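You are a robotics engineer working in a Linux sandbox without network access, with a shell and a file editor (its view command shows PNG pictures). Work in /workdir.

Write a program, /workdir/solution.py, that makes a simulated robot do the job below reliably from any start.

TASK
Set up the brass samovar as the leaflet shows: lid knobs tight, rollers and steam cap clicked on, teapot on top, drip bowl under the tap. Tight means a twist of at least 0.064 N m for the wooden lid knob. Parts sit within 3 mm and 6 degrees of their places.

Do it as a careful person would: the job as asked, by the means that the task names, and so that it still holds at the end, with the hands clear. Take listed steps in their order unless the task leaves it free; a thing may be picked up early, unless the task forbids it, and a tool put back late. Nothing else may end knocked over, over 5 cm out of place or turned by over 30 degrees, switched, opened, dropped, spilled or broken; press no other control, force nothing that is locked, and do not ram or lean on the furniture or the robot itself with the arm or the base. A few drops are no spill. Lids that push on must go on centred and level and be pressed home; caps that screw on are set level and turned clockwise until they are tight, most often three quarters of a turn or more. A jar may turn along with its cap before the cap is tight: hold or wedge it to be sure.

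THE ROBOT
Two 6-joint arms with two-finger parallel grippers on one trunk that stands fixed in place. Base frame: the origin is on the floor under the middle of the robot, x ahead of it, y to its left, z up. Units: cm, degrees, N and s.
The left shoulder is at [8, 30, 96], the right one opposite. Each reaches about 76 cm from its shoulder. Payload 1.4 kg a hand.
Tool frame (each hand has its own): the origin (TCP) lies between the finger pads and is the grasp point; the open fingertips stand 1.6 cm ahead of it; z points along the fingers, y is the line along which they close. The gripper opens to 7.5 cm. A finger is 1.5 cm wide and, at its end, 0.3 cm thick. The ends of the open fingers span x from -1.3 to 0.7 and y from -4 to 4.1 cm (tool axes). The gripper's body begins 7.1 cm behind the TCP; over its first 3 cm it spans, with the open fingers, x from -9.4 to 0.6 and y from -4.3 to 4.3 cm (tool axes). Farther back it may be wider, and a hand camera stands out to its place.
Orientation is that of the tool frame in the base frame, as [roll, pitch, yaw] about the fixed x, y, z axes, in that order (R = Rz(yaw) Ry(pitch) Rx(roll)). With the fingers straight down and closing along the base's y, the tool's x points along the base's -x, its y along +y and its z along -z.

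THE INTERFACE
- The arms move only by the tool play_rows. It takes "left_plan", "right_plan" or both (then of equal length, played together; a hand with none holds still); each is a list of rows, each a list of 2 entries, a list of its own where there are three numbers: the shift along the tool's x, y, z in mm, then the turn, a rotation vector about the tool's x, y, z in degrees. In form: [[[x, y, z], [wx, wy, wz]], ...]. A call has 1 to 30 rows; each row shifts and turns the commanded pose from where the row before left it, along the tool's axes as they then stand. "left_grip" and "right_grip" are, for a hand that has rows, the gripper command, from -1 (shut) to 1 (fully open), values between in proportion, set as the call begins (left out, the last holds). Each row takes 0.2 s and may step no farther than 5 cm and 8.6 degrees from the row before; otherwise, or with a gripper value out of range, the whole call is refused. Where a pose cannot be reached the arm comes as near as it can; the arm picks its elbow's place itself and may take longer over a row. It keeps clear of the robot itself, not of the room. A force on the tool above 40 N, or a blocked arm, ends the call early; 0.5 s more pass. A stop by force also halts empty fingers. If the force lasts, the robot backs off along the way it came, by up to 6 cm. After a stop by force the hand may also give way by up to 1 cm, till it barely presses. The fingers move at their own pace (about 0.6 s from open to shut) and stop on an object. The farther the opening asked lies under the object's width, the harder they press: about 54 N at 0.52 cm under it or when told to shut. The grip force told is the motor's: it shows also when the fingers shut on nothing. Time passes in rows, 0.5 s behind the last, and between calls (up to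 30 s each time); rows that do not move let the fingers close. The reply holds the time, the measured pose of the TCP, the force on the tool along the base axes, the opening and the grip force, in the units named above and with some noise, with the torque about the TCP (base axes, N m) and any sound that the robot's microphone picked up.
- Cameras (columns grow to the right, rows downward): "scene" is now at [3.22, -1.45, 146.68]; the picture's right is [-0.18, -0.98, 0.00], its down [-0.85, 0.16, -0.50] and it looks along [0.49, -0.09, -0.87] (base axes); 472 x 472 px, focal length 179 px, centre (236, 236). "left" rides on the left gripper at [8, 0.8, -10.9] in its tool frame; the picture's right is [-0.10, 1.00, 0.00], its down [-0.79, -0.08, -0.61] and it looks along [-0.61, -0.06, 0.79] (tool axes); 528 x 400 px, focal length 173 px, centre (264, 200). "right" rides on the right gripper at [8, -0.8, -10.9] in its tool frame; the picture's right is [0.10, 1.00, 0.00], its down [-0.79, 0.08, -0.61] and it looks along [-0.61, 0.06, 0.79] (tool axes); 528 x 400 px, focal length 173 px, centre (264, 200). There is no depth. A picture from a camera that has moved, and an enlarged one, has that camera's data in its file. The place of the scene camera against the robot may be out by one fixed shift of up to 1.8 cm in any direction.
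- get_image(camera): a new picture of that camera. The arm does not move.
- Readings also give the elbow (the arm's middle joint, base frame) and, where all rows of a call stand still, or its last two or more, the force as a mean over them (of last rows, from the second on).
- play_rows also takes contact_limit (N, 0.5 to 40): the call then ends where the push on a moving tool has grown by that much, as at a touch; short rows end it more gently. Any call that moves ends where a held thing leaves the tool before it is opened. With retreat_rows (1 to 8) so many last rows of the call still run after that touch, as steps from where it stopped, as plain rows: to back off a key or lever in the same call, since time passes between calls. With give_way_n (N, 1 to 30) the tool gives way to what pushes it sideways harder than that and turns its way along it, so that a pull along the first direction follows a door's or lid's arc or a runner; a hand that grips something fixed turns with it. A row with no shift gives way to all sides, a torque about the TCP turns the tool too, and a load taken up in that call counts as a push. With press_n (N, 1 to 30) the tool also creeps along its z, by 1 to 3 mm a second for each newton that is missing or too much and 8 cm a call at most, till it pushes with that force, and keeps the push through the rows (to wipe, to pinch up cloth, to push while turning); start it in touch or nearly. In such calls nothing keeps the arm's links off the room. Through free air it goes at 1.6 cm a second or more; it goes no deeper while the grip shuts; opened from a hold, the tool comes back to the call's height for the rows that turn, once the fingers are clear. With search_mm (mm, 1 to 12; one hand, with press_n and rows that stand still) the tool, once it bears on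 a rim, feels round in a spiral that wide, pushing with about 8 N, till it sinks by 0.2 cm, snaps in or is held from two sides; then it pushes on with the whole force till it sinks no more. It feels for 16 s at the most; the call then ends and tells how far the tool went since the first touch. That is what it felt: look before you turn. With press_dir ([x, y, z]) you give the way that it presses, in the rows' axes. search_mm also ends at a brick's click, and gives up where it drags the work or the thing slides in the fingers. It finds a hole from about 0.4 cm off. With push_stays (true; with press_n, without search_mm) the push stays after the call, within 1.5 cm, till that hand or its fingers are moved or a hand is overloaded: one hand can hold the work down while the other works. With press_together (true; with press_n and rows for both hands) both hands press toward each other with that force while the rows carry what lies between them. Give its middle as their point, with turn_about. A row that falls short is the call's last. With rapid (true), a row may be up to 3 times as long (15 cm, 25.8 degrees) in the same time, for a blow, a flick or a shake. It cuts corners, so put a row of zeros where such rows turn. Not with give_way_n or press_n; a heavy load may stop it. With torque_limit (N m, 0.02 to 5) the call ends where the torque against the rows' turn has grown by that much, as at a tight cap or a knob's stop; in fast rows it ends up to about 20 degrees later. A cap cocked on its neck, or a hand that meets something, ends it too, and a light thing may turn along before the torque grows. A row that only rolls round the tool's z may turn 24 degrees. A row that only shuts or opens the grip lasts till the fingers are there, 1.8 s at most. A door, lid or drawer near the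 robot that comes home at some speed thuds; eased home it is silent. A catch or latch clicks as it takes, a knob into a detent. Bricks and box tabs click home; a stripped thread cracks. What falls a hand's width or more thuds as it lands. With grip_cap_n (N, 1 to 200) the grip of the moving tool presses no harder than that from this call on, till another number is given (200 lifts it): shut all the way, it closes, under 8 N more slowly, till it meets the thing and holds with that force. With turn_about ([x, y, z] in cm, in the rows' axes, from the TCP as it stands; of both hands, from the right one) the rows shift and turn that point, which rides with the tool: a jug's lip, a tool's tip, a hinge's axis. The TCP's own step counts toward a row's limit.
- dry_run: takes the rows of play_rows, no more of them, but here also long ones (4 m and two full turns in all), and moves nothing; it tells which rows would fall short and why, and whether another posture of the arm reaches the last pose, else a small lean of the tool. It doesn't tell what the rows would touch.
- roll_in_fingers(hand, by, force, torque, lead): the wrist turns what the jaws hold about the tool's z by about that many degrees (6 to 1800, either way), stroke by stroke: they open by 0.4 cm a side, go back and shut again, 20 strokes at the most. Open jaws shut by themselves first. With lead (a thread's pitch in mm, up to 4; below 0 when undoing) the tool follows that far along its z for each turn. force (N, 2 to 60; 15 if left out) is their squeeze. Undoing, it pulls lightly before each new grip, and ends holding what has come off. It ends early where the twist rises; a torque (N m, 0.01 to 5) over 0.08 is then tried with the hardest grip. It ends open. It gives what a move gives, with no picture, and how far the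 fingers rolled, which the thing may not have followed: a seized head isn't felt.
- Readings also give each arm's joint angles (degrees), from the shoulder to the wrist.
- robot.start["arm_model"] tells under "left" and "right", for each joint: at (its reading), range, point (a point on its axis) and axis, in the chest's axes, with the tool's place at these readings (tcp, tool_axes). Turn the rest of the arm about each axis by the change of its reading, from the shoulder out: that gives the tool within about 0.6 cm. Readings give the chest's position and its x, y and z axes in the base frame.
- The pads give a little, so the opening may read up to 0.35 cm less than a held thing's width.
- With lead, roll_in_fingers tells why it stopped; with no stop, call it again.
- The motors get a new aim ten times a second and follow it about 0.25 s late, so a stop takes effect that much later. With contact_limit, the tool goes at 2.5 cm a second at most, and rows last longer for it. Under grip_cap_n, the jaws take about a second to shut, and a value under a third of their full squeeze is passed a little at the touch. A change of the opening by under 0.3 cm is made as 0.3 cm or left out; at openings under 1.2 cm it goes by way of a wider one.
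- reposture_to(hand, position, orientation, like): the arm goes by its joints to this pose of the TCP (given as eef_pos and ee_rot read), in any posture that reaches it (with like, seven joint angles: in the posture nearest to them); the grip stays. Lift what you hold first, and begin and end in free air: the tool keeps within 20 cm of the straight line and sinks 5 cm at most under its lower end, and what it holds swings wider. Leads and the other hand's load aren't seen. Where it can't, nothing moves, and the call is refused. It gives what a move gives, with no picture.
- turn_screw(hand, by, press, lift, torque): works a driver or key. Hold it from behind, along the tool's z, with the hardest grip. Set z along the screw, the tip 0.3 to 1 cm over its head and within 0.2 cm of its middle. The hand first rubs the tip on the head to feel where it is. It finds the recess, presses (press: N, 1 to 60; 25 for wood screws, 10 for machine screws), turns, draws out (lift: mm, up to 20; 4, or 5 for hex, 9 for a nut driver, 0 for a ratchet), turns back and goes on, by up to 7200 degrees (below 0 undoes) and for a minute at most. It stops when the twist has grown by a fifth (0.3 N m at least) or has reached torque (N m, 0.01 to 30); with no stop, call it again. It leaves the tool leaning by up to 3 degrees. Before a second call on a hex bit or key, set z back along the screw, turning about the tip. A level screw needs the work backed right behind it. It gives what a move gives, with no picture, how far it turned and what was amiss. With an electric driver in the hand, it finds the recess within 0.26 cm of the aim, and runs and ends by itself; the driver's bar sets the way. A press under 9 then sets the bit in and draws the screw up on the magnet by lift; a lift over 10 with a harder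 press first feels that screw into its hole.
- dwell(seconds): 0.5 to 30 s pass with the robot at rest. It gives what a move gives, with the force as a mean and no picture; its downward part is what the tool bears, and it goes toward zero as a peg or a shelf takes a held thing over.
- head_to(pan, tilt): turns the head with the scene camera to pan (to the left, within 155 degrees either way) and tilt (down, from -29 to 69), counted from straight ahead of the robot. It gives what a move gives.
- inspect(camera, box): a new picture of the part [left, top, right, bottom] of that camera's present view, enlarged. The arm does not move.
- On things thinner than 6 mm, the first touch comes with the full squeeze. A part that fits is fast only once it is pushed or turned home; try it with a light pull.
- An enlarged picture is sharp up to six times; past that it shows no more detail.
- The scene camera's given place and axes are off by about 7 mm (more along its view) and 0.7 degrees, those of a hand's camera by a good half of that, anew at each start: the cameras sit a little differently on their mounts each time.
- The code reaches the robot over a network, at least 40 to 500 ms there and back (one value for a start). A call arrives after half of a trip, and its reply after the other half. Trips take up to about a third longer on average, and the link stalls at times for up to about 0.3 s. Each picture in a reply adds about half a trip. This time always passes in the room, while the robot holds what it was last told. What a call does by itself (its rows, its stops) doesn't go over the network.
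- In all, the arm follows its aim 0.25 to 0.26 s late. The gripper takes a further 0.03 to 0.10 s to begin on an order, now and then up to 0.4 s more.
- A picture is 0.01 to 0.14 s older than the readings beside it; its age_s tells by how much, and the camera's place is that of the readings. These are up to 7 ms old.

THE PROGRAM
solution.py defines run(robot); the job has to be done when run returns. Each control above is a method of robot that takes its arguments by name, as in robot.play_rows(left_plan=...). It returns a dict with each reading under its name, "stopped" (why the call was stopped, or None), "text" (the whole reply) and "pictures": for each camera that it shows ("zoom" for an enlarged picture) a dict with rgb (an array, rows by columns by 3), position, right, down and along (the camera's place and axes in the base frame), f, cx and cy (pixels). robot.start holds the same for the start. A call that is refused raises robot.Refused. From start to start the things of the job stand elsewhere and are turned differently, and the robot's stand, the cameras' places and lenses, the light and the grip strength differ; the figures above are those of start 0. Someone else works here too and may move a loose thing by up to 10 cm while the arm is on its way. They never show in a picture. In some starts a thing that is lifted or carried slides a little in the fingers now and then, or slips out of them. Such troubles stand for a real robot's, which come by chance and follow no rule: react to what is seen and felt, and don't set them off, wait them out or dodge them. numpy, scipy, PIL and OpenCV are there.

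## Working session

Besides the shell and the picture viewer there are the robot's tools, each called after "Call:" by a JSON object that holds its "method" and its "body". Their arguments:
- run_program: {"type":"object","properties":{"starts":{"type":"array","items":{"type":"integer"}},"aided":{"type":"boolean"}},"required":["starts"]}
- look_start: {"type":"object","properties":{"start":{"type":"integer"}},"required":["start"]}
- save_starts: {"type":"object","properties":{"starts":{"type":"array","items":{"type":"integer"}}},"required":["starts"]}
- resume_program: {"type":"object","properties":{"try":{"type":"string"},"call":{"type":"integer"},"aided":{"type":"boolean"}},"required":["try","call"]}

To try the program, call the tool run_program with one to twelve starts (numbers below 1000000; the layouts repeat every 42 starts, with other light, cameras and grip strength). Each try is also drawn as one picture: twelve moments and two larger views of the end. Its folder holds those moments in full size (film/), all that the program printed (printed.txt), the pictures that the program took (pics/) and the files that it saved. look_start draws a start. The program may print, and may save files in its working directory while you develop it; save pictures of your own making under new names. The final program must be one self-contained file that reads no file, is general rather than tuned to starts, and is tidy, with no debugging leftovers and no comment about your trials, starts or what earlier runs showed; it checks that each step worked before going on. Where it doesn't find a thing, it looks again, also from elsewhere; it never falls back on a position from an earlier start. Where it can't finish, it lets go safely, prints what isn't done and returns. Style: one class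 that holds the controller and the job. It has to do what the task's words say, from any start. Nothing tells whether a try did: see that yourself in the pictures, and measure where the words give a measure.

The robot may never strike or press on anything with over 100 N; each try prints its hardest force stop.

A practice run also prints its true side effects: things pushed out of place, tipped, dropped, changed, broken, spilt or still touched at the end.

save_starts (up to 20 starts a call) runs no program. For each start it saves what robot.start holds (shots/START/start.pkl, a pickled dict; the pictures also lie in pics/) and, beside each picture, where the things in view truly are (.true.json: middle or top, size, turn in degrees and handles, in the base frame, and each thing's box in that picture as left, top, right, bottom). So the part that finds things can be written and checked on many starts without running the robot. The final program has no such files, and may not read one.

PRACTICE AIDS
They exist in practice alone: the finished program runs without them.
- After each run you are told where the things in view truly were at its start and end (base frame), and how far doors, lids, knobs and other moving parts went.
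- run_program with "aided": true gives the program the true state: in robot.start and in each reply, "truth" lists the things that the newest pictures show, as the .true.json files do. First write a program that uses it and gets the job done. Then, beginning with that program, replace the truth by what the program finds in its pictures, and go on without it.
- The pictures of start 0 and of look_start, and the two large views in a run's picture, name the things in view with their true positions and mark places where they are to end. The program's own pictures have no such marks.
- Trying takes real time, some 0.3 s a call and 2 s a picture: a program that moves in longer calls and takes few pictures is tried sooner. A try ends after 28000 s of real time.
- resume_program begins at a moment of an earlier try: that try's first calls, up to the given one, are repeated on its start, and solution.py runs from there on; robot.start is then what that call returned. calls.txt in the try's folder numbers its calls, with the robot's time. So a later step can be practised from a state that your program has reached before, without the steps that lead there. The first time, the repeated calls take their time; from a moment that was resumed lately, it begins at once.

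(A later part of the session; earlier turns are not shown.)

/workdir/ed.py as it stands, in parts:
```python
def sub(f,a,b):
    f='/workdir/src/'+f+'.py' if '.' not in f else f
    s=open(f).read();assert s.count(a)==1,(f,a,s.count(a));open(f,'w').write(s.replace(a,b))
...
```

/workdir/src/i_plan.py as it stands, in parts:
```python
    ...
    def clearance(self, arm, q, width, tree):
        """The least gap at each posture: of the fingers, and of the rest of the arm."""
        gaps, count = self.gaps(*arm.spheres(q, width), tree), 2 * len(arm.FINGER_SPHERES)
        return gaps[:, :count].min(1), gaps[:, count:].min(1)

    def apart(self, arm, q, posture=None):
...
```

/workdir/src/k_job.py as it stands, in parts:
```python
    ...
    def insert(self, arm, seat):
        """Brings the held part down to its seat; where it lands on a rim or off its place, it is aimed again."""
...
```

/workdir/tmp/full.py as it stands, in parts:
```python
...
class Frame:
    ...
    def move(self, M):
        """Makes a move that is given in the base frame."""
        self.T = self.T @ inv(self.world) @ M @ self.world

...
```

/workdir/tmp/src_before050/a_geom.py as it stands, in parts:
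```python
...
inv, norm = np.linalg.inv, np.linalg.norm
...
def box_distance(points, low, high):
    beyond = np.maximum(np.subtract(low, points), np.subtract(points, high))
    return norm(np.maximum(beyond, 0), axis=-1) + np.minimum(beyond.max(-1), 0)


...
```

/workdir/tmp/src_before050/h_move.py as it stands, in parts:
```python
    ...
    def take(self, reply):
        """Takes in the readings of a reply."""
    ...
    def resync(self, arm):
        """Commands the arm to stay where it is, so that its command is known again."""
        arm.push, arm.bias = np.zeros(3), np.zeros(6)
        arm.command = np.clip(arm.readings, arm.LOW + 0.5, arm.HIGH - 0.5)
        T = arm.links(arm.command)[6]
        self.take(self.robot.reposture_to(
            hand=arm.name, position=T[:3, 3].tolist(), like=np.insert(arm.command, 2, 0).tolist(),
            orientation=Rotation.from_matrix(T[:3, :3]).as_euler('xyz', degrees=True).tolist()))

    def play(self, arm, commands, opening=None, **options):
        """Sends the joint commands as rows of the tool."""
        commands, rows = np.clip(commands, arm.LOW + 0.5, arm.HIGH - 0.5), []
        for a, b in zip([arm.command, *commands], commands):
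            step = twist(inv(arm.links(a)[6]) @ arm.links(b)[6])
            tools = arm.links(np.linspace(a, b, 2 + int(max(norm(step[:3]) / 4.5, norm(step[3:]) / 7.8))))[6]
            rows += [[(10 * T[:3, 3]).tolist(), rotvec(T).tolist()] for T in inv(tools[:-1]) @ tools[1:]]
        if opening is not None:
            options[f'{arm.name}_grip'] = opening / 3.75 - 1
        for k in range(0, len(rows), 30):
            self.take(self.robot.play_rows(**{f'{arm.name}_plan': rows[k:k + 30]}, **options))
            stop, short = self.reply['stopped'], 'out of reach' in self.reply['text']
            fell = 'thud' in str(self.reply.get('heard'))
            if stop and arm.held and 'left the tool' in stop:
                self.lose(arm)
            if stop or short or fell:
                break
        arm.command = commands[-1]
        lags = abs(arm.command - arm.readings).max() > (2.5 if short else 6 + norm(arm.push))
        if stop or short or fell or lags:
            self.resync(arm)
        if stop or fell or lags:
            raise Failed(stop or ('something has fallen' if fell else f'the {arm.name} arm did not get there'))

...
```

```bash
cd /workdir; cat src/e_arm.py; cat src/j_look.py
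```

```text
# ---------------------------------------------------------------- an arm

def joint(offset, axis, degrees):
    """Poses at an offset, turned about x, y or z (0, 1, 2) by each of the angles."""
    T = np.tile(pose(offset), np.shape(degrees) + (1, 1))
    i, j = (axis + 1) % 3, (axis + 2) % 3
    T[..., i, i] = T[..., j, j] = np.cos(np.radians(degrees))
    T[..., j, i] = np.sin(np.radians(degrees))
    T[..., i, j] = -T[..., j, i]
    return T


class Arm:
    """One arm's kinematics, and what has been learnt of how its true joints differ from their readings.

    Joint angles are true ones unless they are called readings. The errors are a Kalman filter's state:
    joint offsets, joint flex under load, a twist of the base, and one of the tool that fades with travel.
    """
    LOW, HIGH = np.array([-148, -88, 16, -88, 2, -118]), np.array([173, 118, 175, 88, 178, 118])
    PARKED = np.array([-66, -8, 92, 78, 90, 0.])
    FLANGE = pose((16.63, 0, -4.4), turn(Y * 90))
    WEIGHTS = ((1, (0, 0, 13), 12), (2, (12, 0, 5), 9), (3, (4, 0, 2), 4.5), (4, (3, 0, 0), 4), (5, (8, 0, 0), 6))
    FRICTION = np.array([0.25, 0.17, 0.08, 0.52, 0.44, 0.38])
    SLIP = np.array([0.16, 0.35, 0.45, 0.35, 0.3, 0.7])
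    STIFFNESS = np.radians([80, 80, 80, 10, 10, 10])
    FLEX, FLEX_DOUBT = np.array([0, 0, 0, 0, 0, 0.]), np.array([0.01, 0.3, 0.3, 1, 1, 1])
    LOCAL_DOUBT = np.array([0.1, 0.1, 0.1, 0.2, 0.2, 0.2])

    # Spheres (x, y, z, radius) that cover the links, the gripper's body and a finger.
    LINK_SPHERES = {1: [(0, 0, 13, 6), (0, 0, 20, 6)], 2: [(6.1 * k, 0, 1.5 * k, 5.5) for k in range(5)],
                    3: [(7.4, 0, 6.3, 5.2), (7.4, 0, 0, 4.5)]}
    PALM_SPHERES = np.array([(x, y, -7.6, 2.3) for x in (-8.2, -5.7, -3.2, -0.7) for y in (-3, 0, 3)]
                            + [(-4.4, 0, z, 3.8) for z in (-11, -14, -17, -20)]
                            + [(-8.5, 0, -10, 2.4), (2, 0, -13.5, 1.8), (5.3, 0, -13, 1.8), (8.7, 0, -11.8, 1.9)])
    FINGER_SPHERES = finger_spheres()

    def __init__(self, name):
        self.name, self.side = name, 1 if name == 'left' else -1
        self.shoulder = np.array([6, 30 * self.side, 96])
        self.errors = np.r_[np.zeros(6), self.FLEX, np.zeros(12)]
        self.doubt = np.diag(np.r_[[2.0] * 6, self.FLEX_DOUBT, 1.2, 1.2, 0.4, 0.3, 0.3, 1, self.LOCAL_DOUBT] ** 2)
        self.readings = self.command = self.held = self.grasp = self.twin = None
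        self.push, self.bias, self.chances = np.zeros(3), np.zeros(6), 0
        self.hand = Frame(np.eye(4), PALM)
        self.camera = Frame(np.eye(4), parent=self.hand)
        self.fingers = [Frame(np.eye(4), shape, self.hand) for shape in FINGERS]
        self.limbs = Frame(np.eye(4), FOREARM), Frame(np.eye(4), WRIST)

    def links(self, q):
        """The frames of the six links and of the tool."""
        q, s = np.moveaxis(np.asarray(q, float), -1, 0), self.side
        steps = (joint(self.shoulder, 2, -s * q[0]), joint((2, 0, 0), 1, q[1]), joint((0, 0, 26.4), 1, q[2] - 90),
                 joint((24.5, 0, 6), 1, q[3]), joint((7.4, 0, 0), 2, s * (q[4] - 90)), joint((0, 0, 0), 0, -s * q[5]),
                 self.FLANGE)
        return list(itertools.accumulate(steps, np.matmul))

    def angles(self, T):
        """The joint angles that put the tool at the poses; NaN where none do."""
        wrist = T @ inv(self.FLANGE)
        x, y, z = np.moveaxis(wrist[..., :3, 3] - self.shoulder, -1, 0)
        pan = np.arctan2(y, x)
        R = joint((0, 0, 0), 2, -np.degrees(pan)) @ wrist
        pitch, roll = np.arctan2(-R[..., 2, 0], R[..., 0, 0]), np.arctan2(-R[..., 1, 2], R[..., 1, 1])
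        u, v = np.hypot(x, y) - 2 - 7.4 * np.cos(pitch), z + 7.4 * np.sin(pitch)
        with np.errstate(invalid='ignore'):
            lean = np.pi / 2 - np.arctan2(v, u) - np.arccos((60.71 + u * u + v * v) / (52.8 * np.hypot(u, v)))
        fore = np.arctan2(6, 24.5) - np.arctan2(v - 26.4 * np.cos(lean), u - 26.4 * np.sin(lean))
        yaw = np.arcsin(np.clip(R[..., 1, 0], -1, 1))
        return np.degrees(np.stack([-self.side * pan, lean, fore - lean + np.pi / 2, pitch - fore,
                                    np.pi / 2 + self.side * yaw, -self.side * roll], -1))

    def jacobian(self, q):
        """The tool's shift and turn (base axes) for a degree of each joint."""
        links, s = self.links(q), self.side
        axes = [sign * link[:3, k] for link, k, sign in zip(links, (2, 1, 1, 1, 2, 0), (-s, 1, 1, 1, s, -s))]
        return np.array([np.r_[np.radians(np.cross(a, links[6][:3, 3] - link[:3, 3])), a]
                         for a, link in zip(axes, links)]).T

    def torques(self, q, force):
        """The joint torques, in N m, that go with a force at the tool."""
        return np.degrees(force @ self.jacobian(q)[:3]) / 100

    def weight(self, q):
        """The torques that the arm's own weight puts on the joints."""
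        links, J = self.links(q), self.jacobian(q)
        total = np.zeros(6)
        for k, middle, newtons in self.WEIGHTS:
            rise = np.degrees(J[2]) + np.cross(J[3:].T, apply(links[k], middle) - links[6][:3, 3])[:, 2]
            total[:k + 1] -= newtons * rise[:k + 1] / 100
        return total

    def strength(self, q, way):
        """The hardest push in a direction; any harder, and a joint gives so far that the arm counts as blocked."""
        return 12 / abs(self.torques(q, way) / self.STIFFNESS).max()

    def friction(self, q):
        """The degrees by which each joint trails its command."""
        return self.FRICTION + 0.09 * abs(self.weight(q))

    def true_angles(self, readings, errors=None):
        errors = self.errors if errors is None else errors
        return readings + errors[:6] + errors[6:12] * self.weight(readings)

    def as_readings(self, q):
        guess = 2 * q - self.true_angles(q)
        return guess + q - self.true_angles(guess)

    def _base(self, errors):
        return pose(self.shoulder) @ untwist(errors[12:18]) @ pose(-self.shoulder)

    def place(self, q, errors=None):
        """Where the tool truly is at these joint angles."""
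        errors = self.errors if errors is None else errors
        return self._base(errors) @ self.links(q)[6] @ untwist(errors[18:])

    def reach(self, T):
        """The joint angles that truly put the tool at the poses."""
        return self.angles(inv(self._base(self.errors)) @ T @ inv(untwist(self.errors[18:])))

    def room(self, q):
        """How many degrees the joints have left to their nearest limit."""
        readings = q - self.errors[:6]
        return np.nan_to_num(np.minimum(readings - self.LOW, self.HIGH - readings).min(-1), nan=-99)

    def spheres(self, q, width):
        """Centres and radii of the spheres that cover the arm; the fingers' come first."""
        finger = self.FINGER_SPHERES + np.c_[0, 1, 0, 0] * np.reshape(width, (-1, 1, 1)) / 2
        palm = self.PALM_SPHERES.copy()
        palm[-1, 1] = 0.8 * self.side
        links, base, tool = self.links(q), self._base(self.errors), self.place(q)
        groups = [(tool, finger), (tool, finger * [1, -1, 1, 1]), (tool, palm[None])]
        groups += [(base @ links[k], np.array([spheres])) for k, spheres in self.LINK_SPHERES.items()]
        return (np.hstack([local[..., :3] @ T[:, :3, :3].swapaxes(1, 2) + T[:, None, :3, 3] for T, local in groups]),
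                np.concatenate([local[0, :, 3] for _, local in groups]))

    def opened_to(self, width):
        self.width = width
        for side, finger in zip((-1, 1), self.fingers):
            finger.T = pose(Y * side * width / 2)

    def moved_to(self, readings):
        if self.readings is not None:
            fade = np.r_[np.ones(18), [np.exp(-max(norm(readings - self.readings) - 0.3, 0) / 40)] * 6]
            self.errors *= fade
            fresh = (1 - fade ** 2) * np.r_[[0] * 18, self.LOCAL_DOUBT] ** 2
            self.doubt = self.doubt * np.outer(fade, fade) + np.diag(fresh)
        self.readings, self.q = readings, self.true_angles(readings)
        self.hand.T = self.expected = self.place(self.q)
        for limb, link in zip(self.limbs, self.links(self.q)[2:]):
            limb.T = self._base(self.errors) @ link

    def _sensitivity(self):
        nudged = self.errors + 1e-3 * np.eye(24)
        return np.array([twist(inv(self.expected) @ self.place(self.true_angles(self.readings, e), e))
                         for e in nudged]).T / 1e-3

    def hand_doubt(self):
        H = self._sensitivity()
        return H @ self.doubt @ H.T

    def learn(self, covariance):
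        """Takes in a fit that has moved the hand's frame and left it with this covariance."""
        H, seen = self._sensitivity(), self.hand.T
        before = H @ self.doubt @ H.T
        gain = self.doubt @ H.T @ inv(before)
        for _ in range(2):
            self.errors = self.errors + gain @ twist(inv(self.expected) @ seen)
            self.moved_to(self.readings)
        self.doubt = self.doubt - gain @ (before - covariance) @ gain.T

    # ------------------------------------------------------------ looking with the hands

    def picture(self, arm, focus=None, radius=0.0):
        """A new picture from a hand's camera, or the head's if there is no arm; enlarged if there is a focus."""
        name, camera = (arm.name, arm.camera) if arm else ('scene', self.head)
        if focus is None:
            data = self.robot.get_image(camera=name)['pictures'][name]
        else:
            lens = Picture(self.robot.start['pictures'][name], camera)
            pixel, depth = lens.project(focus)
            half = np.clip(radius * lens.f / depth / lens.size[1], 1 / 12, 1 / 2) * lens.size
            pixel = np.clip(pixel, half, lens.size - half)
            data = self.enlarged(name, np.r_[pixel - half, pixel + half])
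        screens = [self.leaflet, self.chest] + [frame for each in self.arms for frame in (each.hand, *each.fingers)]
        screens += [limb for each in self.arms if each is not arm for limb in each.limbs]
        picture = Picture(data, camera, self.fixtures[:4] + self.parts, screens)
        picture.cast = self.casts.get(camera, picture.cast)
        return picture

    def watchers(self, focus):
        """The arms whose cameras are near a place and face it."""
        spots = [apply(inv(arm.camera.world), focus) for arm in self.arms]
        return [arm for arm, spot in zip(self.arms, spots)
                if norm(spot) < HAND_SIGHT and (abs(spot[:2]) < spot[2] * np.array([1.3, 1])).all()]

    def views(self, focus, radius, count=3):
        """Enlarged pictures from the hands that face a place, and from the head if they are fewer than the count."""
        return [self.picture(arm, focus, radius) for arm in [*self.watchers(focus), None][:count]]

    def calibrate(self, arm):
        """Finds the hand's camera against its own fingers, and then the hand against the table."""
        pictures = []
        for opening, position, lean in ((3.0, (28, 28, 106), 8), (7.5, (30, 16, 102), 22)):
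            R = turn(Z * -15 * arm.side) @ turn(Y * (180 - lean))
            self.travel(arm, pose(np.multiply(position, [1, arm.side, 1]), R), opening, 4)
            pictures.append(self.picture(arm, apply(arm.hand.T, -Z), 4.5))
            pictures[-1].things = [Frame(finger.T, finger.shape, arm.hand) for finger in arm.fingers]
            pictures[-1].screens = []
        given, doubt = arm.camera.T, [0.45, 0.45, 0.45, 0.4, 0.4, 0.4]
        search(pictures, arm.camera, doubt, (0.3, 0.15, 0.08), 1500)
        fit(pictures, {arm.camera: doubt}, (0.1, 0.06, 0.04), {arm.camera: given})
        if np.mean([picture.support(finger)[0] for picture in pictures for finger in picture.things]) < 0.45:
            raise Failed(f'the {arm.name} camera does not show its fingers')
        self.casts[arm.camera] = self.colour_cast(self.register(arm, (1.2, 0.7, 0.4, 0.2)))

    def track_samovar(self):
        """Finds by the head how far the samovar has slid, which it does easily."""
        picture, start = self.picture(None, self.samovar.middle, 15), self.samovar.T
        picture.things, picture.screens = [self.samovar], picture.screens + self.parts
        if picture.support(self.samovar)[1] < 250:
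            return
        found, doubt = [(0.35, start)], np.array([0.4, 0.4, 0, 0, 0, 1.5])
        for extent in (0, 3, 11):
            self.samovar.T = start
            moves = grid_moves(start, (extent, extent, 0, 0, 0, 6 * extent ** 0.5), (0.5, 0.5, 1, 1, 1, 3))
            snap([picture], self.samovar, moves, 0.4)
            guess = self.samovar.T
            search([picture], self.samovar, doubt, (0.3, 0.3, 0.15), 600)
            fit([picture], {self.samovar: 0.7 * doubt}, (0.15, 0.1, 0.06), {self.samovar: guess})
            found.append((picture.support(self.samovar)[0], self.samovar.T))
            if found[-1][0] > 0.56:
                break
        self.samovar.T = max(found, key=first)[1]
        if self.samovar.T is start:
            raise Failed('the samovar is not where it was')

    def register(self, arm, slacks=(0.4, 0.2)):
        """Learns where the hand truly is from its whole picture, and returns that."""
        picture = self.picture(arm)
        picture.screens += self.parts + [self.table]
        picture.things = self.fixtures[:3]
        doubt = arm.hand_doubt()
        search([picture], arm.hand, doubt, slacks, 1000 * len(slacks))
        picture.things = self.fixtures[:4]
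        if len(slacks) > 2:
            snap([picture], self.table, grid_moves(self.table.T, (14, 0, 0, 0, 0, 0), (0.2, 1, 1, 1, 1, 1)), 0.3)
        fitted = fit([picture], {arm.hand: doubt, self.table: [0.2, 0.1, 0, 0, 0, 0.1]}, (0.3, 0.15, 0.08),
                     {arm.hand: arm.expected})
        arm.learn(fitted[arm.hand])
        return picture

    def viewpoint(self, arm, probes, rises, distances, avoid=None, posture=None):
        """A clear pose of the tool whose camera sees the probes, from other heights and farther if need be; or None.

        It looks across the direction to avoid, and leaves the other arm room to get to the posture.
        """
        n, focus, tree = 2000, probes.mean(0), self.obstacles()
        for more in range(4):
            rise = RANDOM.uniform(max(rises[0] - 14 * more, 8), min(rises[1] + 14 * more, 85), n)
            far = RANDOM.uniform(distances[0], distances[1] + 3 * more, n)
            azimuth = heading(focus - arm.shoulder) + RANDOM.uniform(-100, 100, n)
            sight = joint(focus, 2, azimuth) @ joint((0, 0, 0), 1, rise) @ pose(R=np.c_[Y, Z, X])
            roll, dip = RANDOM.uniform(-25, 25, n), RANDOM.uniform(16, 34, n)
            cameras = sight @ joint((0, 0, 0), 2, roll) @ joint((0, 0, 0), 0, -dip)
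            cameras[:, :3, 3] -= far[:, None] * sight[:, :3, 2]
            tools = cameras @ inv(arm.camera.T)
            q = arm.reach(tools)
            costs = far / 25 + norm(q - arm.q, axis=1) / 400
            if avoid is not None:
                costs += 2 * np.sin(np.radians(azimuth - heading(avoid) + 90)) ** 2
            good = np.flatnonzero(arm.room(q) > 6)
            good = good[np.argsort(costs[good])]
            if len(good):
                gaps = np.minimum(self.path_clearance(arm, q[good], tree), self.apart(arm, q[good], posture))
                good = good[gaps > 1.9][:50]
            if len(good) > 4:
                break
        if not len(good):
            return None
        other = self.other(arm)
        screens = [self.samovar, self.leaflet, self.chest, other.hand, *other.fingers, *other.limbs]
        screens += [part for part in self.parts if part.seat or norm(part.middle - focus) > 1]
        for k in good:
            costs[k] += 3 * hidden_by(screens, cameras[k, :3, 3], probes).mean()
        return tools[good[costs[good].argmin()]]

    def observe(self, pictures, free, slacks=(0.2, 0.1, 0.05), priors=None):
        """Fits the free things and the cameras that took the pictures. The arms learn from it; the head stays."""
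        arms = [arm for arm in self.arms if any(picture.camera is arm.camera for picture in pictures)]
        free = {**free, **{arm.hand: arm.hand_doubt() for arm in arms}, self.head: [0.02, 0.02, 0.02, 0.05, 0.05, 0.02]}
        head = self.head.T
        fitted = fit(pictures, free, slacks, priors)
        self.head.T = head
        for arm in arms:
            arm.learn(fitted[arm.hand])

    def recognise(self, pictures, part):
        """Tries every way in which the part may rest near its place, keeps the best, and returns its score."""
        kind, middle = part.kind, part.middle
        spots = middle + 0.2 * (np.stack(np.mgrid[:15, :15, :1], -1).reshape(-1, 3) - [7, 7, 0])
        spots[:, 2] = self.floor(spots)
        views = [picture.cut(middle, kind.shape.reach + 2, [part], 2) for picture in pictures]
        starts = [part.T]
        for tilt in () if self.aloft(part) else self.rests(kind):
            found = []
            for yaw in kind.yaws(tilt, 360 if kind is LID else 15):
                part.T = shifted(kind.resting(tilt, yaw), spots.mean(0))
                found.append((snap(views, part, shifted(np.eye(4), spots - spots.mean(0)), 0.12), part.T))
            starts += [T for _, T in sorted(found, key=first, reverse=True)[:3]]
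        found = []
        for part.T in starts:
            found.append((self.refine(pictures, part), part.T))
        score, part.T = max(found, key=first)
        return score

    def refute(self, part):
        self.forget(part)
        self.refuted.append(part)
        raise Failed(f'the {part.kind.name} is not where it seemed')

    def examine(self, part):
        """Takes a close look at a loose part from above."""
        arm = self.look_at(apply(part.T, part.shape.surface[::40]), (40, 60), (19, 25))
        pictures = [self.picture(each, part.middle, part.shape.reach + 2) for each in (arm, None)]
        if self.recognise(pictures, part) < 0.3:
            self.refute(part)
        part.examined = True
        return pictures

    def look_at(self, probes, rises, distances):
        """Takes a hand, the nearer if it can, to look at the probes, and returns its arm."""
        for arm in self.arms[::-1 if probes[:, 1].mean() < 0 else 1]:
            self.park(self.other(arm))
            tool = self.viewpoint(arm, probes, rises, distances)
            if tool is not None:
                self.travel(arm, tool, pace=4)
                self.register(arm)
                return arm
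        raise Failed('no hand finds a place to look from')

    def loose(self, kind):
        """The loose parts of a kind. If none is known, the hands look over the table, first where the head can't see."""
        spots = self.spots(2.5)
        spots = spots[self.obstacles().query(spots + Z)[0] > 1]
        eye, close = self.head.world[:3, 3], norm(spots - spots[:, None], axis=-1) < 9
        odds = np.exp(-norm(spots - self.samovar.T[:3, 3] + 12 * X, axis=1) / 30)
        odds *= ~hidden_by([self.leaflet], eye, spots + Z)
        odds *= 1 + 7 * hidden_by([self.chest, self.samovar, *self.parts], eye, spots + 0.3 * Z)
        for looks in range(13):
            found = [part for part in self.parts if part.kind is kind and not part.seat]
            if found:
                return found
            self.fallen.add(kind)
            if looks < 12:
                patch = close[(close @ odds * RANDOM.uniform(0.7, 1, len(spots))).argmax()]
                probes = RANDOM.choice(spots[patch], 30, p=odds[patch] / odds[patch].sum()) + Z
                picture = self.mosaic(self.look_at(probes, (45, 75), (24, 30)))
                self.find_parts(picture)
                picture.screens = self.fixtures + self.parts
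                seen = np.all([self.shows(picture, spots + shift, HAND_SIGHT) for shift in (X, -X, Y, -Y)], 0)
                odds *= np.where(seen, 0.1, np.where(patch, 0.5, 1))
        self.refuted = []
        raise Missing(f'no {kind.name} is in sight')
```

```bash
cd /workdir; cat > tmp/e55.py <<'EOF'
from ed import *
sub('src/e_arm.py', '''    def spheres(self, q, width):
''', '''    def folded_gap(self, q):
        """How far the gripper's body keeps from the arm's own shoulder and upper arm, at each posture."""
        links, palm = self.links(q - self.errors[:6]), self.PALM_SPHERES
        gaps = []
        for k, low, high in ((0, -6, 2), (1, 0, 26)):
            T = inv(links[k]) @ links[6]
            gaps.append(box_distance(palm[:, :3] @ T[:, :3, :3].swapaxes(1, 2) + T[:, None, :3, 3], low * Z, high * Z))
        return (np.min(gaps, 0) - palm[:, 3]).min(1) - 3.8

    def spheres(self, q, width):
''')
sub('src/i_plan.py', '''        return gaps[:, :count].min(1), gaps[:, count:].min(1)
''', '''        return gaps[:, :count].min(1), np.minimum(gaps[:, count:].min(1), arm.folded_gap(q))
''')
sub('src/h_move.py', '''        """Commands the arm to stay where it is, so that its command is known again."""
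''', '''        """Commands the arm to stay where it is, so that its command is known again.

        Right next to the robot's body that is refused; it is then made up for after the next move.
        """
''')
sub('src/h_move.py', '''        self.take(self.robot.reposture_to(
            hand=arm.name, position=T[:3, 3].tolist(), like=np.insert(arm.command, 2, 0).tolist(),
            orientation=Rotation.from_matrix(T[:3, :3]).as_euler('xyz', degrees=True).tolist()))
''', '''        try:
            self.take(self.robot.reposture_to(
                hand=arm.name, position=T[:3, 3].tolist(), like=np.insert(arm.command, 2, 0).tolist(),
                orientation=Rotation.from_matrix(T[:3, :3]).as_euler('xyz', degrees=True).tolist()))
            arm.in_step = True
        except self.robot.Refused:
            arm.in_step = False
''')
sub('src/h_move.py', '''        if stop or short or fell or lags:
            self.resync(arm)
''', '''        if stop or short or fell or lags or not arm.in_step:
            self.resync(arm)
''')
sub('src/e_arm.py', '''        self.push, self.bias, self.chances = np.zeros(3), np.zeros(6), 0
''', '''        self.push, self.bias, self.chances, self.in_step = np.zeros(3), np.zeros(6), 0, False
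''')
EOF
cp tmp/e55.py e55.py; python3 e55.py; rm e55.py; grep -n "def box_distance" -A8 src/a_geom.py; cat src/k_job.py; cat dv.py | head -60
```

```text
113:def box_distance(points, low, high):
114-    beyond = np.maximum(np.subtract(low, points), np.subtract(points, high))
115-    return norm(np.maximum(beyond, 0), axis=-1) + np.minimum(beyond.max(-1), 0)
116-
117-
118-def first(items):
119-    return items[0]
120-
121-

    # ------------------------------------------------------------ handling parts

    def hover(self, arm, tool, opening, height=LIFT):
        """Takes an empty hand over a pose, with the other out of the way."""
        self.park(self.other(arm))
        self.travel(arm, shifted(tool, height * Z), opening)
        self.register(arm)

    def sight(self, arm, part):
        """Fits a loose part and the hand near it to a new picture."""
        picture = self.picture(arm, part.middle, part.shape.reach + 1.5)
        view, start = picture.cut(part.middle, 2 * part.shape.reach + 3, [part]), part.T
        search([view], part, self.resting_doubt(part, 0.2, 3), (0.15, 0.08), 800)
        if view.score(part) < 0.3:
            self.recognise([picture], part)
            start = part.T
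        self.observe([picture], {part: self.resting_doubt(part, 0.15, 4)}, (0.12, 0.08, 0.05), {part: start})
        if view.score(part) < 0.22:
            self.refute(part)
        return picture

    def pick(self, arm, part, hold, tool):
        """Takes a loose part and lifts it, unless it lies otherwise than was thought; tells whether it did."""
        kind = part.kind
        grip, planned = kind.grips[hold], tool @ inv(kind.tools[hold])
        part.setbacks[self.arms.index(arm), hold] += 0.4
        self.hover(arm, tool, grip.opening)
        for height in (2, 0.1):
            self.sight(arm, part)
            part.T = kind.nearest(part.T, planned)
            moved = norm(apply(part.T, grip.middle) - apply(planned, grip.middle))
            if moved > 1 or norm(rotvec(part.T @ inv(planned))) > 15:
                part.examined = False
                self.back_off(arm, 2 * Z)
                return False
            self.follow(arm, [arm.reach(shifted(part.T @ kind.tools[hold], height * Z))], 0.8)
        self.settle(arm, part.T @ kind.tools[hold], within=0.18)
        self.lower(arm, shifted(part.T @ kind.tools[hold], -grip.sink * Z), Z)
        self.grip(arm, 0)
        part.examined = False
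        if abs(arm.width - grip.width) > 0.5 or arm.width < 0.05:
            self.grip(arm, grip.opening)
            if self.aloft(part):
                self.refute(part)
            raise Failed(f'the fingers missed the {kind.name}')
        part.attach(arm.hand)
        part.T[1, 3] -= apply(part.T, grip.middle)[1]
        arm.held, arm.grasp, arm.chances = part, grip, 2
        self.withdraw(arm)
        self.check_hold(arm)
        return True

    def lose(self, arm):
        """Takes note that the held part has slipped out."""
        self.fallen.add(arm.held.kind)
        self.forget(arm.held)
        arm.held = None

    def hold_doubt(self, arm, scale=1.0):
        """How far a held part's pose may be off: it slides on the pads and swings between them."""
        A = inv(adjoint(arm.held.T)) @ adjoint(pose(Z * arm.grasp.depth))
        return A @ np.diag((scale * np.array([0.2, 0.06, 0.2, 3, 5, 3])) ** 2) @ A.T

    def check_hold(self, arm):
        """Sees how the part lies in the fingers."""
        part = arm.held
        if arm.width < 0.05:
            self.lose(arm)
            raise Failed(f'the {part.kind.name} has slipped out')
        view = self.picture(arm, part.middle, part.shape.reach + 1.5).cut(part.middle, 2 * part.shape.reach + 3, [part])
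        seek([view], part, self.hold_doubt(arm), -0.03)
        seek([view], part, self.hold_doubt(arm, 2.5))
        return view

    def carry(self, arm, choose):
        """Takes the held part to the start of a way to a place, both chosen anew if it slides; returns the two."""
        part = arm.held
        for _ in range(3):
            (place, way), before = choose(), part.T
            self.travel(arm, shifted(place, way[0]) @ inv(part.T))
            self.register(arm)
            self.check_hold(arm)
            if norm(rotvec(part.kind.nearest(part.T, before) @ inv(before))) < 6:
                break
        return place, way

    def release(self, arm):
        """Lets go of the held part and backs off."""
        arm.held.attach(None)
        arm.held = None
        self.bear(arm)
        self.grip(arm, arm.grasp.opening)
        self.withdraw(arm)

    def put_down(self, arm, stop=None):
        """Stands the held part on the table, at the stop if one is given."""
        part, way = arm.held, [LIFT * Z]

        def choose():
            return (self.easy_stop(arm), way) if stop is None else self.best_twin(arm, [(stop, way, 0)])

        stop, _ = self.carry(arm, choose)
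        tip = apply(part.T, part.shape.middle)
        self.settle(arm, shifted(stop, 0.6 * Z) @ inv(part.T), tip)
        self.lower(arm, shifted(stop, -0.15 * Z) @ inv(part.T), tip)
        self.release(arm)

    def fetch(self, part, seat=None):
        """Brings a loose part into a hand, one that can set it on the seat if that is given, and returns that arm."""
        self.uncover(part)
        for _ in range(6):
            if not part.examined:
                self.examine(part)
            cost, arm, hold, tool, stop = self.plan(part, seat)
            if not np.isfinite(cost):
                self.make_room(part)
            elif self.pick(arm, part, hold, tool):
                if stop is None:
                    return arm
                self.put_down(arm, stop)
        raise Failed(f'no grip gets hold of the {part.kind.name}')

    def make_room(self, part):
        """Moves a part from where no way leads on. If no grip reaches it, a neighbour is moved, or it is raked out."""
        neighbours = [other for other in self.parts if other is not part and not other.parent and not other.moved_aside
                      and norm(other.middle - part.middle) < 20]
        for other in [part, *neighbours]:
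            self.scene = self.obstacles(part, other)
            if np.isfinite(self.hold_costs(part.kind, part.T, [LIFT * Z])[0].min()) and np.isfinite(self.plan(other)[0]):
                other.moved_aside = True
                return self.put_down(self.fetch(other))
        part.examined = False
        self.rake(part)

    def rake(self, part):
        """Pushes a part that lies in a corner out into the open, with the shut fingers."""
        arm, tool, push = self.raking(part)
        back, planned = -LIFT * tool[:3, 2], part.middle
        self.hover(arm, shifted(tool, back), 0, 0)
        self.sight(arm, part)
        if norm(part.middle - planned) < 1:
            tool = shifted(tool, (part.middle - planned) * [1, 1, 0])
            self.sweep_arc(arm, shifted(tool, np.linspace(back, 0 * Z, 10)))
            self.settle(arm, tool, within=0.2)
            self.sweep_arc(arm, shifted(tool, np.linspace(0 * Z, push, 20)))
            part.move(pose(4 * unit(push)))
            self.fallen.add(part.kind)
            self.back_off(arm, back)
        self.grip(arm, 4)

    def covers(self, part):
        """The parts that stand loosely on a part, whether they sit right or not."""
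        kinds = [seat.kind for seat in SEATS if seat.carrier is part.kind and self.aloft(part)]
        return [other for other in self.parts if other.kind in kinds and self.aloft(other)
                and (not other.parent or other.parent is part and not other.seat.fixing)]

    def uncover(self, part):
        """Takes off what stands loosely on a part, and puts it down."""
        for cover in self.covers(part):
            cover.unset()
            self.put_down(self.fetch(cover))

    # ------------------------------------------------------------ setting parts

    def watch(self, arm, seat):
        """Measures the held part against its seat, from its own hand and from the other."""
        part, carrier = arm.held, self.carrier(seat)
        pictures = self.views((part.middle + apply(self.goal(seat), part.shape.middle)) / 2, part.shape.reach + 2.5, 2)
        free = {part: self.hold_doubt(arm, 0.7)}
        if carrier is not self.samovar:
            free[carrier] = [0.05, 0.05, 0.03, 0.3, 0.3, 1]
        self.observe(pictures, free)
        if seek(pictures, part, self.hold_doubt(arm, 2.5)):
            self.observe(pictures, free)
        return pictures

    def present(self, arm, seat):
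        """Brings the held part along a way to its seat, with the other hand looking on if there is room."""
        part, other = arm.held, self.other(arm)
        place, way = self.carry(arm, lambda: self.best_twin(arm, self.goals(seat)))
        arm.twin = inv(self.goal(seat)) @ shifted(place, self.trims[seat])
        probes = apply(part.world, part.shape.surface[::20])
        probes = np.vstack([probes, probes - way[0] + seat.rims[-1] / 2 * Z])
        tool = self.viewpoint(other, probes, (8, 42), (20, 32), part.middle - arm.camera.world[:3, 3],
                              arm.reach(place @ inv(part.T)))
        if tool is not None:
            self.travel(other, tool, pace=4)
            self.register(other)
        self.watch(arm, seat)
        if len(way) > 1:
            self.follow(arm, [arm.reach(shifted(self.seat_tool(arm, seat, 0)[0], way[-1]))], 1)

    def seat_tool(self, arm, seat, height):
        """The tool's pose that holds the part so high over its seat, and the part's lead in the tool's axes."""
        part = arm.held
        tool = shifted(self.goal(seat) @ arm.twin, height * Z) @ inv(part.T)
        if norm(rotvec(tool @ inv(arm.hand.T))) > 14:
            raise Failed(f'the {seat.name} has slid in the fingers')
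        return tool, apply(part.T, part.kind.lead)

    def seat_offset(self, part, seat):
        """How far the part's lead is from its place."""
        return apply(part.world, part.kind.lead) - apply(self.goal(seat), part.kind.lead)

    def misfit(self, part, seat):
        """How far a part is off its seat: sideways and upward in cm, and its tilt in degrees."""
        goal = self.goal(seat)
        tilt, shift = angle_between(part.world[:3, 2], goal[:3, 2]), part.middle - apply(goal, part.shape.middle)
        return np.array([norm(shift[:2]), abs(shift[2]), min(tilt, 180 - tilt) if part.kind.reversible else tilt])

    def misturn(self, part):
        """By how many degrees a part is turned from its place."""
        period = part.kind.period
        return wrap(heading((inv(self.goal(part.seat)) @ part.world)[:3, 0]), period) if period else 0

    def snapped(self):
        return 'snap' in self.heard or 'click' in self.heard

    def enter(self, arm, seat, rim, stray):
        """Aims the held part, off by the stray, and lowers it past a rim; tells whether it went in."""
        part = arm.held
        leeway = (10, 2, 0.4) if part.kind.reversible else (1.2, 1.2, 1.2 if part.kind.period else 10)
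        self.settle(arm, *self.seat_tool(arm, seat, rim + HOVER), 0.35)
        for _ in range(3):
            self.watch(arm, seat)
            astray = norm(self.seat_offset(part, seat) - (rim + HOVER) * Z) > 0.7 or self.misfit(part, seat)[2] > 3
            if astray:
                self.settle(arm, *self.seat_tool(arm, seat, rim + HOVER), 0.35)
            tool, tip = self.seat_tool(arm, seat, rim)
            if not self.aim(arm, shifted(tool, stray), tip, leeway) and not astray:
                break
        height = max(rim - 1, seat.proud - 0.1, 0)
        self.lower(arm, *self.seat_tool(arm, seat, height))
        offset = self.seat_offset(part, seat)
        return self.snapped() or offset[2] < max(height, seat.proud) + 0.25 and norm(offset[:2]) < 0.5

    def bed(self, arm, seat):
        """Eases a part that has gone in all the way down; tells whether it is seen to be in place."""
        for push in (2, 4, 6):
            if push == 2 and seat.fixing or self.seat_offset(arm.held, seat)[2] > seat.proud + 0.15:
                self.follow(arm, [arm.reach(self.seat_tool(arm, seat, 0)[0])], 0.7, push=-push * Z, lead=0.5, free=False)
        if arm.push.any():
            self.bear(arm, -0.5 * Z)
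        self.watch(arm, seat)
        offset = self.seat_offset(arm.held, seat) - self.trims[seat]
        if offset[2] < -0.7:
            raise Failed(f'the {seat.name} does not meet its seat')
        return self.snapped() or norm(offset[:2]) < 0.8 * (seat.limits[0] if seat.guided else OFF_CENTRE) and (
            offset[2] < seat.proud + 0.3)

    def insert(self, arm, seat):
        """Brings the held part down to its seat; where it lands on a rim or off its place, it is aimed again."""
        for rim in seat.rims:
            misses, stray = 0, np.zeros(3)
            for _ in range(8):
                if not self.enter(arm, seat, rim, 0.03 * misses * turn(Z * 137 * misses)[0] if seat.guided else stray):
                    misses += 1
                elif rim != seat.rims[-1] or self.bed(arm, seat):
                    break
                else:
                    offset = self.seat_offset(arm.held, seat) - self.trims[seat]
                    stray = np.clip(stray - offset * [0.5, 0.5, 0], -0.4, 0.4)
            else:
                raise Failed(f'the {seat.name} does not go in')

    def holds_fast(self, arm):
        """Tries the held part with a light pull."""
        height = arm.hand.T[2, 3]
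        self.follow(arm, [arm.q - np.eye(6)[1] * 0.9], 0.5, lead=1.3, free=False)
        rise = arm.hand.T[2, 3] - height
        self.follow(arm, [arm.q + np.eye(6)[1] * 1.1 * rise], 0.5, free=False)
        return rise < 0.4

    def click(self, arm, seat):
        """Presses the held part ever harder until it catches."""
        way, strength = self.pressing(arm, arm.q)
        for push in np.arange(4, min(strength, 32) + 0.1, 2):
            if not self.snapped():
                self.bear(arm, push * way)
        self.bear(arm)
        if not self.snapped() and not self.holds_fast(arm):
            raise Failed(f'the {seat.name} does not click')

    def choose_part(self, seat):
        """The part to set next. One that went missing on its way to the seat is looked for there too."""
        if seat in self.begun and self.missing(seat.kind):
            self.begun.remove(seat)
            self.parts.append(Part(seat.kind, shifted(self.goal(seat), seat.proud * Z)))
        loose = self.loose(seat.kind)
        loose = [part for part in loose if self.aloft(part)] or loose
        return min(loose, key=lambda part: self.plan(part, seat)[0]) if loose[1:] else loose[0]

    def set_part(self, seat):
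        """Sets a part on its seat, unless it is found to be fixed there already."""
        arm = next((arm for arm in self.arms if arm.held), None)
        part = arm.held if arm else self.choose_part(seat)
        if not arm and seat in self.fixed and self.aloft(part):
            self.examine(part)
            if (self.misfit(part, seat) < seat.limits).all():
                return part.set(seat, self.carrier(seat))
< truncated lines 311-382 >
...LID:
                self.look_at(probes, (30, 60), (19, 25))
                sits = self.sits(part, slack)
            if not (sits and (seat.guided or self.centred(part, slack))):
                part.unset()
                raise Failed(f'the {seat.name} does not sit right')
            misturn = self.misturn(part)
            if abs(misturn) < slack * MISTURN:
                part.checked = True
                return
            lost = np.clip((expected - misturn) * np.sign(angle), 0, 12)
            angle = np.clip(-misturn - 0.7 * lost * np.sign(misturn), -30, 30)
            expected = misturn + angle
            self.uncover(part)
            self.shake(seat)
            self.turn_home(part, angle)
        raise Failed(f'the {seat.name} does not turn to its place')

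    def turn_home(self, part, angle):
        """Turns a part where it stands."""
        kind = part.kind
        moves = np.array([turned(np.eye(4), Z * share * angle, part.world[:3, 3]) for share in np.linspace(0, 1, 9)])
        grip, self.scene = kind.grips[0], self.obstacles(part)
        costs, tools = self.hold_costs(kind, part.world, [LIFT * Z], [each is grip for each in kind.grips])
        tree = self.obstacles(*(other for other in self.parts if other.carried_by(part)))
        costs += [self.reach_costs(arm, moves[-1] @ poses, np.full(len(poses), grip.opening), [], tree)
                  for arm, poses in zip(self.arms, tools)]
        if not np.isfinite(costs.min()):
            raise Failed(f'there is no room to turn the {kind.name}')
        side, hold = np.unravel_index(costs.argmin(), costs.shape)
        arm, tool = self.arms[side], tools[side, hold]
        self.hover(arm, tool, grip.opening)
        self.settle(arm, shifted(tool, 2 * Z), within=0.5)
        self.follow(arm, [arm.reach(tool)], 0.8)
        self.settle(arm, tool, within=0.18)
        self.grip(arm, 0, 12)
        start = shifted(tool, Z * (arm.hand.T[2, 3] - tool[2, 3]))
        self.sweep_arc(arm, moves @ start)
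        beyond = np.clip(angle - rotvec(arm.hand.T @ inv(start))[2], -3, 3)
        if abs(beyond) > 1.2:
            self.sweep_arc(arm, [arm.hand.T, turned(moves[-1] @ start, Z * beyond / 2, part.world[:3, 3])])
        part.move(moves[-1])
        self.bear(arm)
        self.grip(arm, grip.opening)
        self.back_off(arm, LIFT * Z)

    # ------------------------------------------------------------ screwing

    def lid_turn(self, lid):
        """Measures by how many degrees the lid has turned from its place; its pins and what they bear show that."""
        self.track_samovar()
        pictures, free = self.views(lid.middle + Z, 8), {lid: [0.03, 0.03, 0.02, 0.2, 0.2, 2]}
        self.observe(pictures, free, (0.15, 0.07))
        marks = [Frame(np.eye(4), LID_PINS, lid)] + [part for part in self.parts if part.parent is lid and part.seat.fixing]
        views, start, found = [picture.cut(lid.middle, 10, marks) for picture in pictures], lid.T, []
        for yaw in range(-96, 97, 12):
            lid.T = start @ upright((0, 0, 0), yaw)
            score = snap(views, lid, grid_moves(lid.world, (0, 0, 0, 0, 0, 6), np.ones(6)), 0.12)
            found.append((score - 0.08 * bool(yaw), lid.T))
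        lid.T = max(found, key=first)[1]
        self.observe(pictures, free, (0.15, 0.07))
        return self.misturn(lid)

    def twirl(self, arm, knob, tools, firm):
        """Turns a knob by one stroke, and returns how far it has dragged the hand.

        It runs down in a light grip, which slips before the samovar would rock; then the grip is firm.
        """
        tip, step, last, drag = Z * TURNING.depth, 0, len(tools) - 1, 0.0
        self.settle(arm, tools[0], tip, 0.4)
        self.grip(arm, 0, np.clip(14 + (knob.turned - THREAD) / 80, 14, 20) if firm else 2)
        start, onward = apply(arm.hand.T, tip), unit(np.cross(knob.middle - knob.parent.middle, Z))
        tools = shifted(tools, Z * (start - apply(tools[0], tip))[2])
        while step < last and drag < TIGHT_DRAG + 0.35:
            if abs(arm.width - TURNING.width) > 0.4:
                knob.checked = False
                raise Failed(f'the fingers lost the {knob.seat.name}')
            onto = min(step + (last if not firm else 3 if drag < 0.4 else 1), last)
            self.sweep_arc(arm, tools[step:onto + 1], push=-0.5 * Z)
            step, drag = onto, firm * (apply(arm.hand.T, tip) - start) @ onward
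        knob.turned += 5 * step
        knob.T = shifted(knob.seat.T, Z * knob.seat.proud * max(1 - knob.turned / THREAD, 0))
        if drag > 0.3:
            knob.parent.move(turned(np.eye(4), -Z * np.degrees(drag / 4.6), knob.parent.middle))
            self.bear(arm)
        self.grip(arm, TURNING.opening, 8)
        return step, drag

    def tighten(self, knob):
        """Screws a knob down, stroke by stroke, until it is tight or the lid has to be turned back.

        The joints' friction hides so small a twist as is asked. But a tight knob takes the loose lid along.
        It then drags the hand against the arm's springiness, or slips in the firm grip; either takes well
        over that twist. A long drag counts as two signs of stalling, a wide turn of the lid as one.
        """
        lid, seat = knob.parent, knob.seat
        before, lid.checked = self.lid_turn(lid), False
        arm, stroke = self.stroke(knob)
        step = len(stroke) // 2

        def tools():
            return shifted(stroke, self.goal(seat)[:3, 3])

        self.hover(arm, tools()[step], TURNING.opening, 2.5)
        self.settle(arm, shifted(tools()[step], 2 * Z), Z * TURNING.depth, 0.6)
        self.follow(arm, [arm.reach(tools()[step])], 0.8)
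        for count in range(1600 // (5 * len(stroke))):
            firm = knob.turned > THREAD - 80
            back = tools()[[step, *range(step, -1, -1), 0]]
            self.sweep_arc(arm, [back[0], *shifted(back, 0.55 * Z), shifted(back[-1], 0.2 * Z), back[-1]])
            step, drag = self.twirl(arm, knob, tools(), firm)
            if knob.turned > THREAD - 80 or count % 2:
                after = self.lid_turn(lid)
                knob.stalls += firm * (2 if drag > TIGHT_DRAG and before - after > 7 else before - after > 10)
                before = after
                if knob.stalls >= 2 or abs(after) > 18:
                    break
        self.back_off(arm, 2.5 * Z - 2 * arm.hand.T[:3, 2])
        self.confirm(knob)
        sunk = self.seat_offset(knob, seat)[2] < 0.17
        knob.fast = knob.stalls >= (2 if sunk else 4)
        if knob.turned > 2 * THREAD and not sunk and knob.stalls < 2:
            knob.unset()
            self.fixed.discard(seat)
            raise Failed(f'the thread of the {seat.name} does not catch')

    # ------------------------------------------------------------ the job

    def begin(self):
        """Parks the arms, finds what is on the table and learns the errors of arms and cameras."""
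        for arm in self.arms:
            arm.camera.T = inv(arm.links(self.first_readings[arm])[6]) @ camera_pose(self.robot.start['pictures'][arm.name])
            self.resync(arm)
            self.follow(arm, [arm.PARKED], 4, 7.5)
        self.take(self.robot.head_to(pan=RANDOM.uniform(-4, 4), tilt=RANDOM.uniform(54, 58)))
        self.head.parent.T = camera_pose(self.robot.get_image(camera='scene')['pictures']['scene'])
        picture = self.mosaic()
        self.find_fixtures(picture)
        for arm in self.arms:
            self.calibrate(arm)
            self.park(arm)
        self.find_parts(picture)

    def seated(self, seat):
        return next((part for part in self.parts if part.seat is seat), None)

    def open_seats(self):
        """The seats, in the leaflet's order, whose parts are yet to be set, checked or tightened."""
        return [seat for seat in SEATS if not ((part := self.seated(seat)) and part.checked and part.fast)]

    def do_step(self, seat):
        """Sets, checks and tightens a part."""
        if not self.seated(seat):
            self.set_part(seat)
            self.shake(seat)
        part = self.seated(seat)
        if not part.checked:
            self.confirm(part)
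        if not part.fast:
            self.tighten(part)

    def clear_hand(self, arm, keep=None):
        """Frees a hand from whatever it is at. What it holds is put down, unless it is of the kind to keep."""
        self.resync(arm)
        if arm.held and arm.width < 0.05:
            self.lose(arm)
        if not arm.held and arm.width < 6:
            self.grip(arm, arm.width + 1)
        if self.path_clearance(arm, arm.q[None], self.obstacles())[0] < 1 or self.under_tap(arm):
            self.withdraw(arm, LIFT * Z if arm.held else 2.5 * Z - 1.5 * arm.hand.T[:3, 2])
        if arm.held:
            arm.chances -= 1
            if arm.held.kind is not keep or arm.chances < 0:
                self.put_down(arm)
        if not arm.held:
            self.park(arm)

    def recover(self, seat):
        """Clears the hands after a step has failed, and looks where things are now."""
        for arm in sorted(self.arms, key=lambda arm: bool(arm.held)):
            self.clear_hand(arm, seat.kind)
        self.track_samovar()
        picture = self.picture(None, self.samovar.middle + 5 * Z, 18)
        for part in self.parts:
            support, count = picture.support(part)
            part.checked &= count < 25 or support > 0.22
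        if len(self.parts) < len(KINDS) and not any(arm.held for arm in self.arms):
            self.find_parts(self.mosaic())

    def run(self):
        """Does the job in the leaflet's order, tries again where a step fails, and tells what isn't done."""
        tries, troubled, troubles = Counter(), False, (Failed, self.robot.Refused, ValueError, LookupError, cv2.error)
        while self.open_seats() and tries[seat := self.open_seats()[0]] < TRIES:
            tries[seat] += 1
            try:
                if not self.parts:
                    self.begin()
                elif troubled:
                    self.recover(seat)
                troubled = False
                self.do_step(seat)
                if seat not in self.open_seats():
                    print(f'The {seat.name} is in place.')
            except troubles as trouble:
                troubled = True
                tries[seat] += 8 * isinstance(trouble, Missing)
                self.report(trouble)
        for arm in sorted(self.arms, key=lambda arm: bool(arm.held)) if self.parts else ():
            try:
                self.clear_hand(arm)
            except troubles as trouble:
                self.report(trouble)
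        left = ', '.join(seat.name for seat in self.open_seats())
        print(f'Not done: {left}.' if left else 'The samovar is set up.')

    def report(self, trouble):
        print(f'Trouble: {trouble}.')


def run(robot):
    SamovarJob(robot).run()
"""dev helpers on top of src/*"""
import glob,pickle,os,sys,time
def _load(files):
    for f in files: exec(compile(open(f).read(),f,'exec'),globals())
open('/workdir/tmp/full.py','w').write(''.join(open(f).read() for f in sorted(glob.glob('/workdir/src/*.py')))) if os.getcwd()=='/workdir' else 0
_load(['/workdir/tmp/full.py'])
np.set_printoptions(precision=2,suppress=True,linewidth=170)
from PIL import Image,ImageDraw
def campose(p):
    U,_,Vt=np.linalg.svd(np.c_[p['right'],p['down'],p['along']]);return pose(p['position'],U@Vt)
def overlay(pic,scale=1.5,label='',flip=False,things=None):
    im=cv2.resize(pic.rgb,None,fx=scale,fy=scale,interpolation=cv2.INTER_CUBIC)
    for t in (things or pic.things):
        _,px,n,_,o=pic.edges(t)
        for p,k in zip(px,o):
            cv2.circle(im,tuple(np.round(((p+.5)*scale-.5)*16).astype(int)),14,(0,255,0) if k else (255,0,255),-1,cv2.LINE_AA,4)
    if flip: im=np.ascontiguousarray(im[::-1,::-1])
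    cv2.putText(im,label,(3,14),0,.45,(255,255,0),1,cv2.LINE_AA)
    return im
def sheet(ims,cols,out='/workdir/tmp/a.png'):
    w=max(i.shape[1] for i in ims);h=max(i.shape[0] for i in ims);cols=min(cols,len(ims))
    M=np.zeros((h*((len(ims)+cols-1)//cols),w*cols,3),np.uint8)
    for k,i in enumerate(ims): M[(k//cols)*h:(k//cols)*h+i.shape[0],(k%cols)*w:(k%cols)*w+i.shape[1]]=i
    Image.fromarray(M).save(out)
def ortho(pic,origin,eu,ev,ur,vr,px=700,step=1.0,label=''):
    """picture resampled on the plane origin+u*eu+v*ev with a grid"""
    s=px/max(ur[1]-ur[0],vr[1]-vr[0]);u=np.arange(ur[0],ur[1],1/s);v=np.arange(vr[1],vr[0],-1/s)
    P=np.asarray(origin)+u[None,:,None]*np.asarray(eu)+v[:,None,None]*np.asarray(ev)
    im=cv2.remap(pic.rgb,pic.project(P)[0].astype(np.float32),None,cv2.INTER_CUBIC);g=im.copy()
    for a in np.arange(np.ceil(ur[0]/step),ur[1]/step)*step:
        x=int(round((a-ur[0])*s));cv2.line(g,(x,0),(x,im.shape[0]),(0,255,255));cv2.putText(im,f'{a:g}',(x+1,im.shape[0]-3),0,.35,(0,255,0));cv2.putText(g,f'{a:g}',(x+1,im.shape[0]-3),0,.35,(0,255,0))
    for a in np.arange(np.ceil(vr[0]/step),vr[1]/step)*step:
        y=int(round((vr[1]-a)*s));cv2.line(g,(0,y),(im.shape[1],y),(0,255,255));cv2.putText(im,f'{a:g}',(1,y-1),0,.35,(0,255,0));cv2.putText(g,f'{a:g}',(1,y-1),0,.35,(0,255,0))
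    im=cv2.addWeighted(im,.7,g,.3,0);cv2.putText(im,label,(30,14),0,.45,(255,255,0),1,cv2.LINE_AA)
    return im
def plot(series,w=300,h=260,label=''):
    im=np.full((h,w,3),255,np.uint8);A=np.vstack([np.c_[x,y] for x,y in series]);lo,hi=A.min(0),A.max(0);sp=np.maximum(hi-lo,1e-6)
    for (x,y),c in zip(series,[(200,0,0),(0,0,200),(0,150,0),(0,0,0),(200,0,200),(0,160,160)]*3):
        P=((np.c_[x,y]-lo)/sp*[w-20,-(h-40)]+[10,h-10]).astype(np.int32);cv2.polylines(im,[P],False,c,1,cv2.LINE_AA)
        for p in P: cv2.circle(im,tuple(int(v) for v in p),2,c,-1)
    cv2.putText(im,f'{label} x{lo[0]:.2f}..{hi[0]:.2f}',(3,11),0,.38,(0,0,0));cv2.putText(im,f'y{lo[1]:.2f}..{hi[1]:.2f}',(3,24),0,.38,(0,0,0));return im
def loadrun(d):
    G={}
    for f in sorted(glob.glob(d+'/0*.pkl')):
        p=pickle.load(open(f,'rb'));G.setdefault(p['tag'],[]).append(p)
    return G
def mosaic(tiles):
    cx,cy=max(t['cx'] for t in tiles),max(t['cy'] for t in tiles)
    o=[(int(round(cx-t['cx'])),int(round(cy-t['cy']))) for t in tiles];h,w=tiles[0]['rgb'].shape[:2]
    im=np.zeros((max(b for a,b in o)+h,max(a for a,b in o)+w,3),np.uint8)
    for (a,b),t in zip(o,tiles): im[b:b+h,a:a+w]=t['rgb']
    return dict(tiles[0],rgb=im,cx=cx,cy=cy)
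def rd(p,h):
    r=p['read'] if 'read' in p else p
    return pose(r[h+'_eef_pos'],Rotation.from_euler('xyz',r[h+'_ee_rot'],degrees=True).as_matrix())
def learn_pose(arm,T,sig):
    P=arm.hand_doubt();I=information(sig);C=inv(inv(P)+I);arm.hand.T=arm.hand.T@untwist(C@I@twist(inv(arm.hand.T)@T));arm.learn(C)
import json
NAMES={'brass ring lid':LID,'brass tap key':KEY,'flue cap':FLUE_CAP,'brass crown':CROWN,'little blue teapot':TEAPOT,'little teapot lid':TEAPOT_LID,'brass drip bowl':BOWL,'wooden lid knob':KNOB,'wooden handle roller':ROLLER,'small steam cap':STEAM_CAP}
def truth(s):
```

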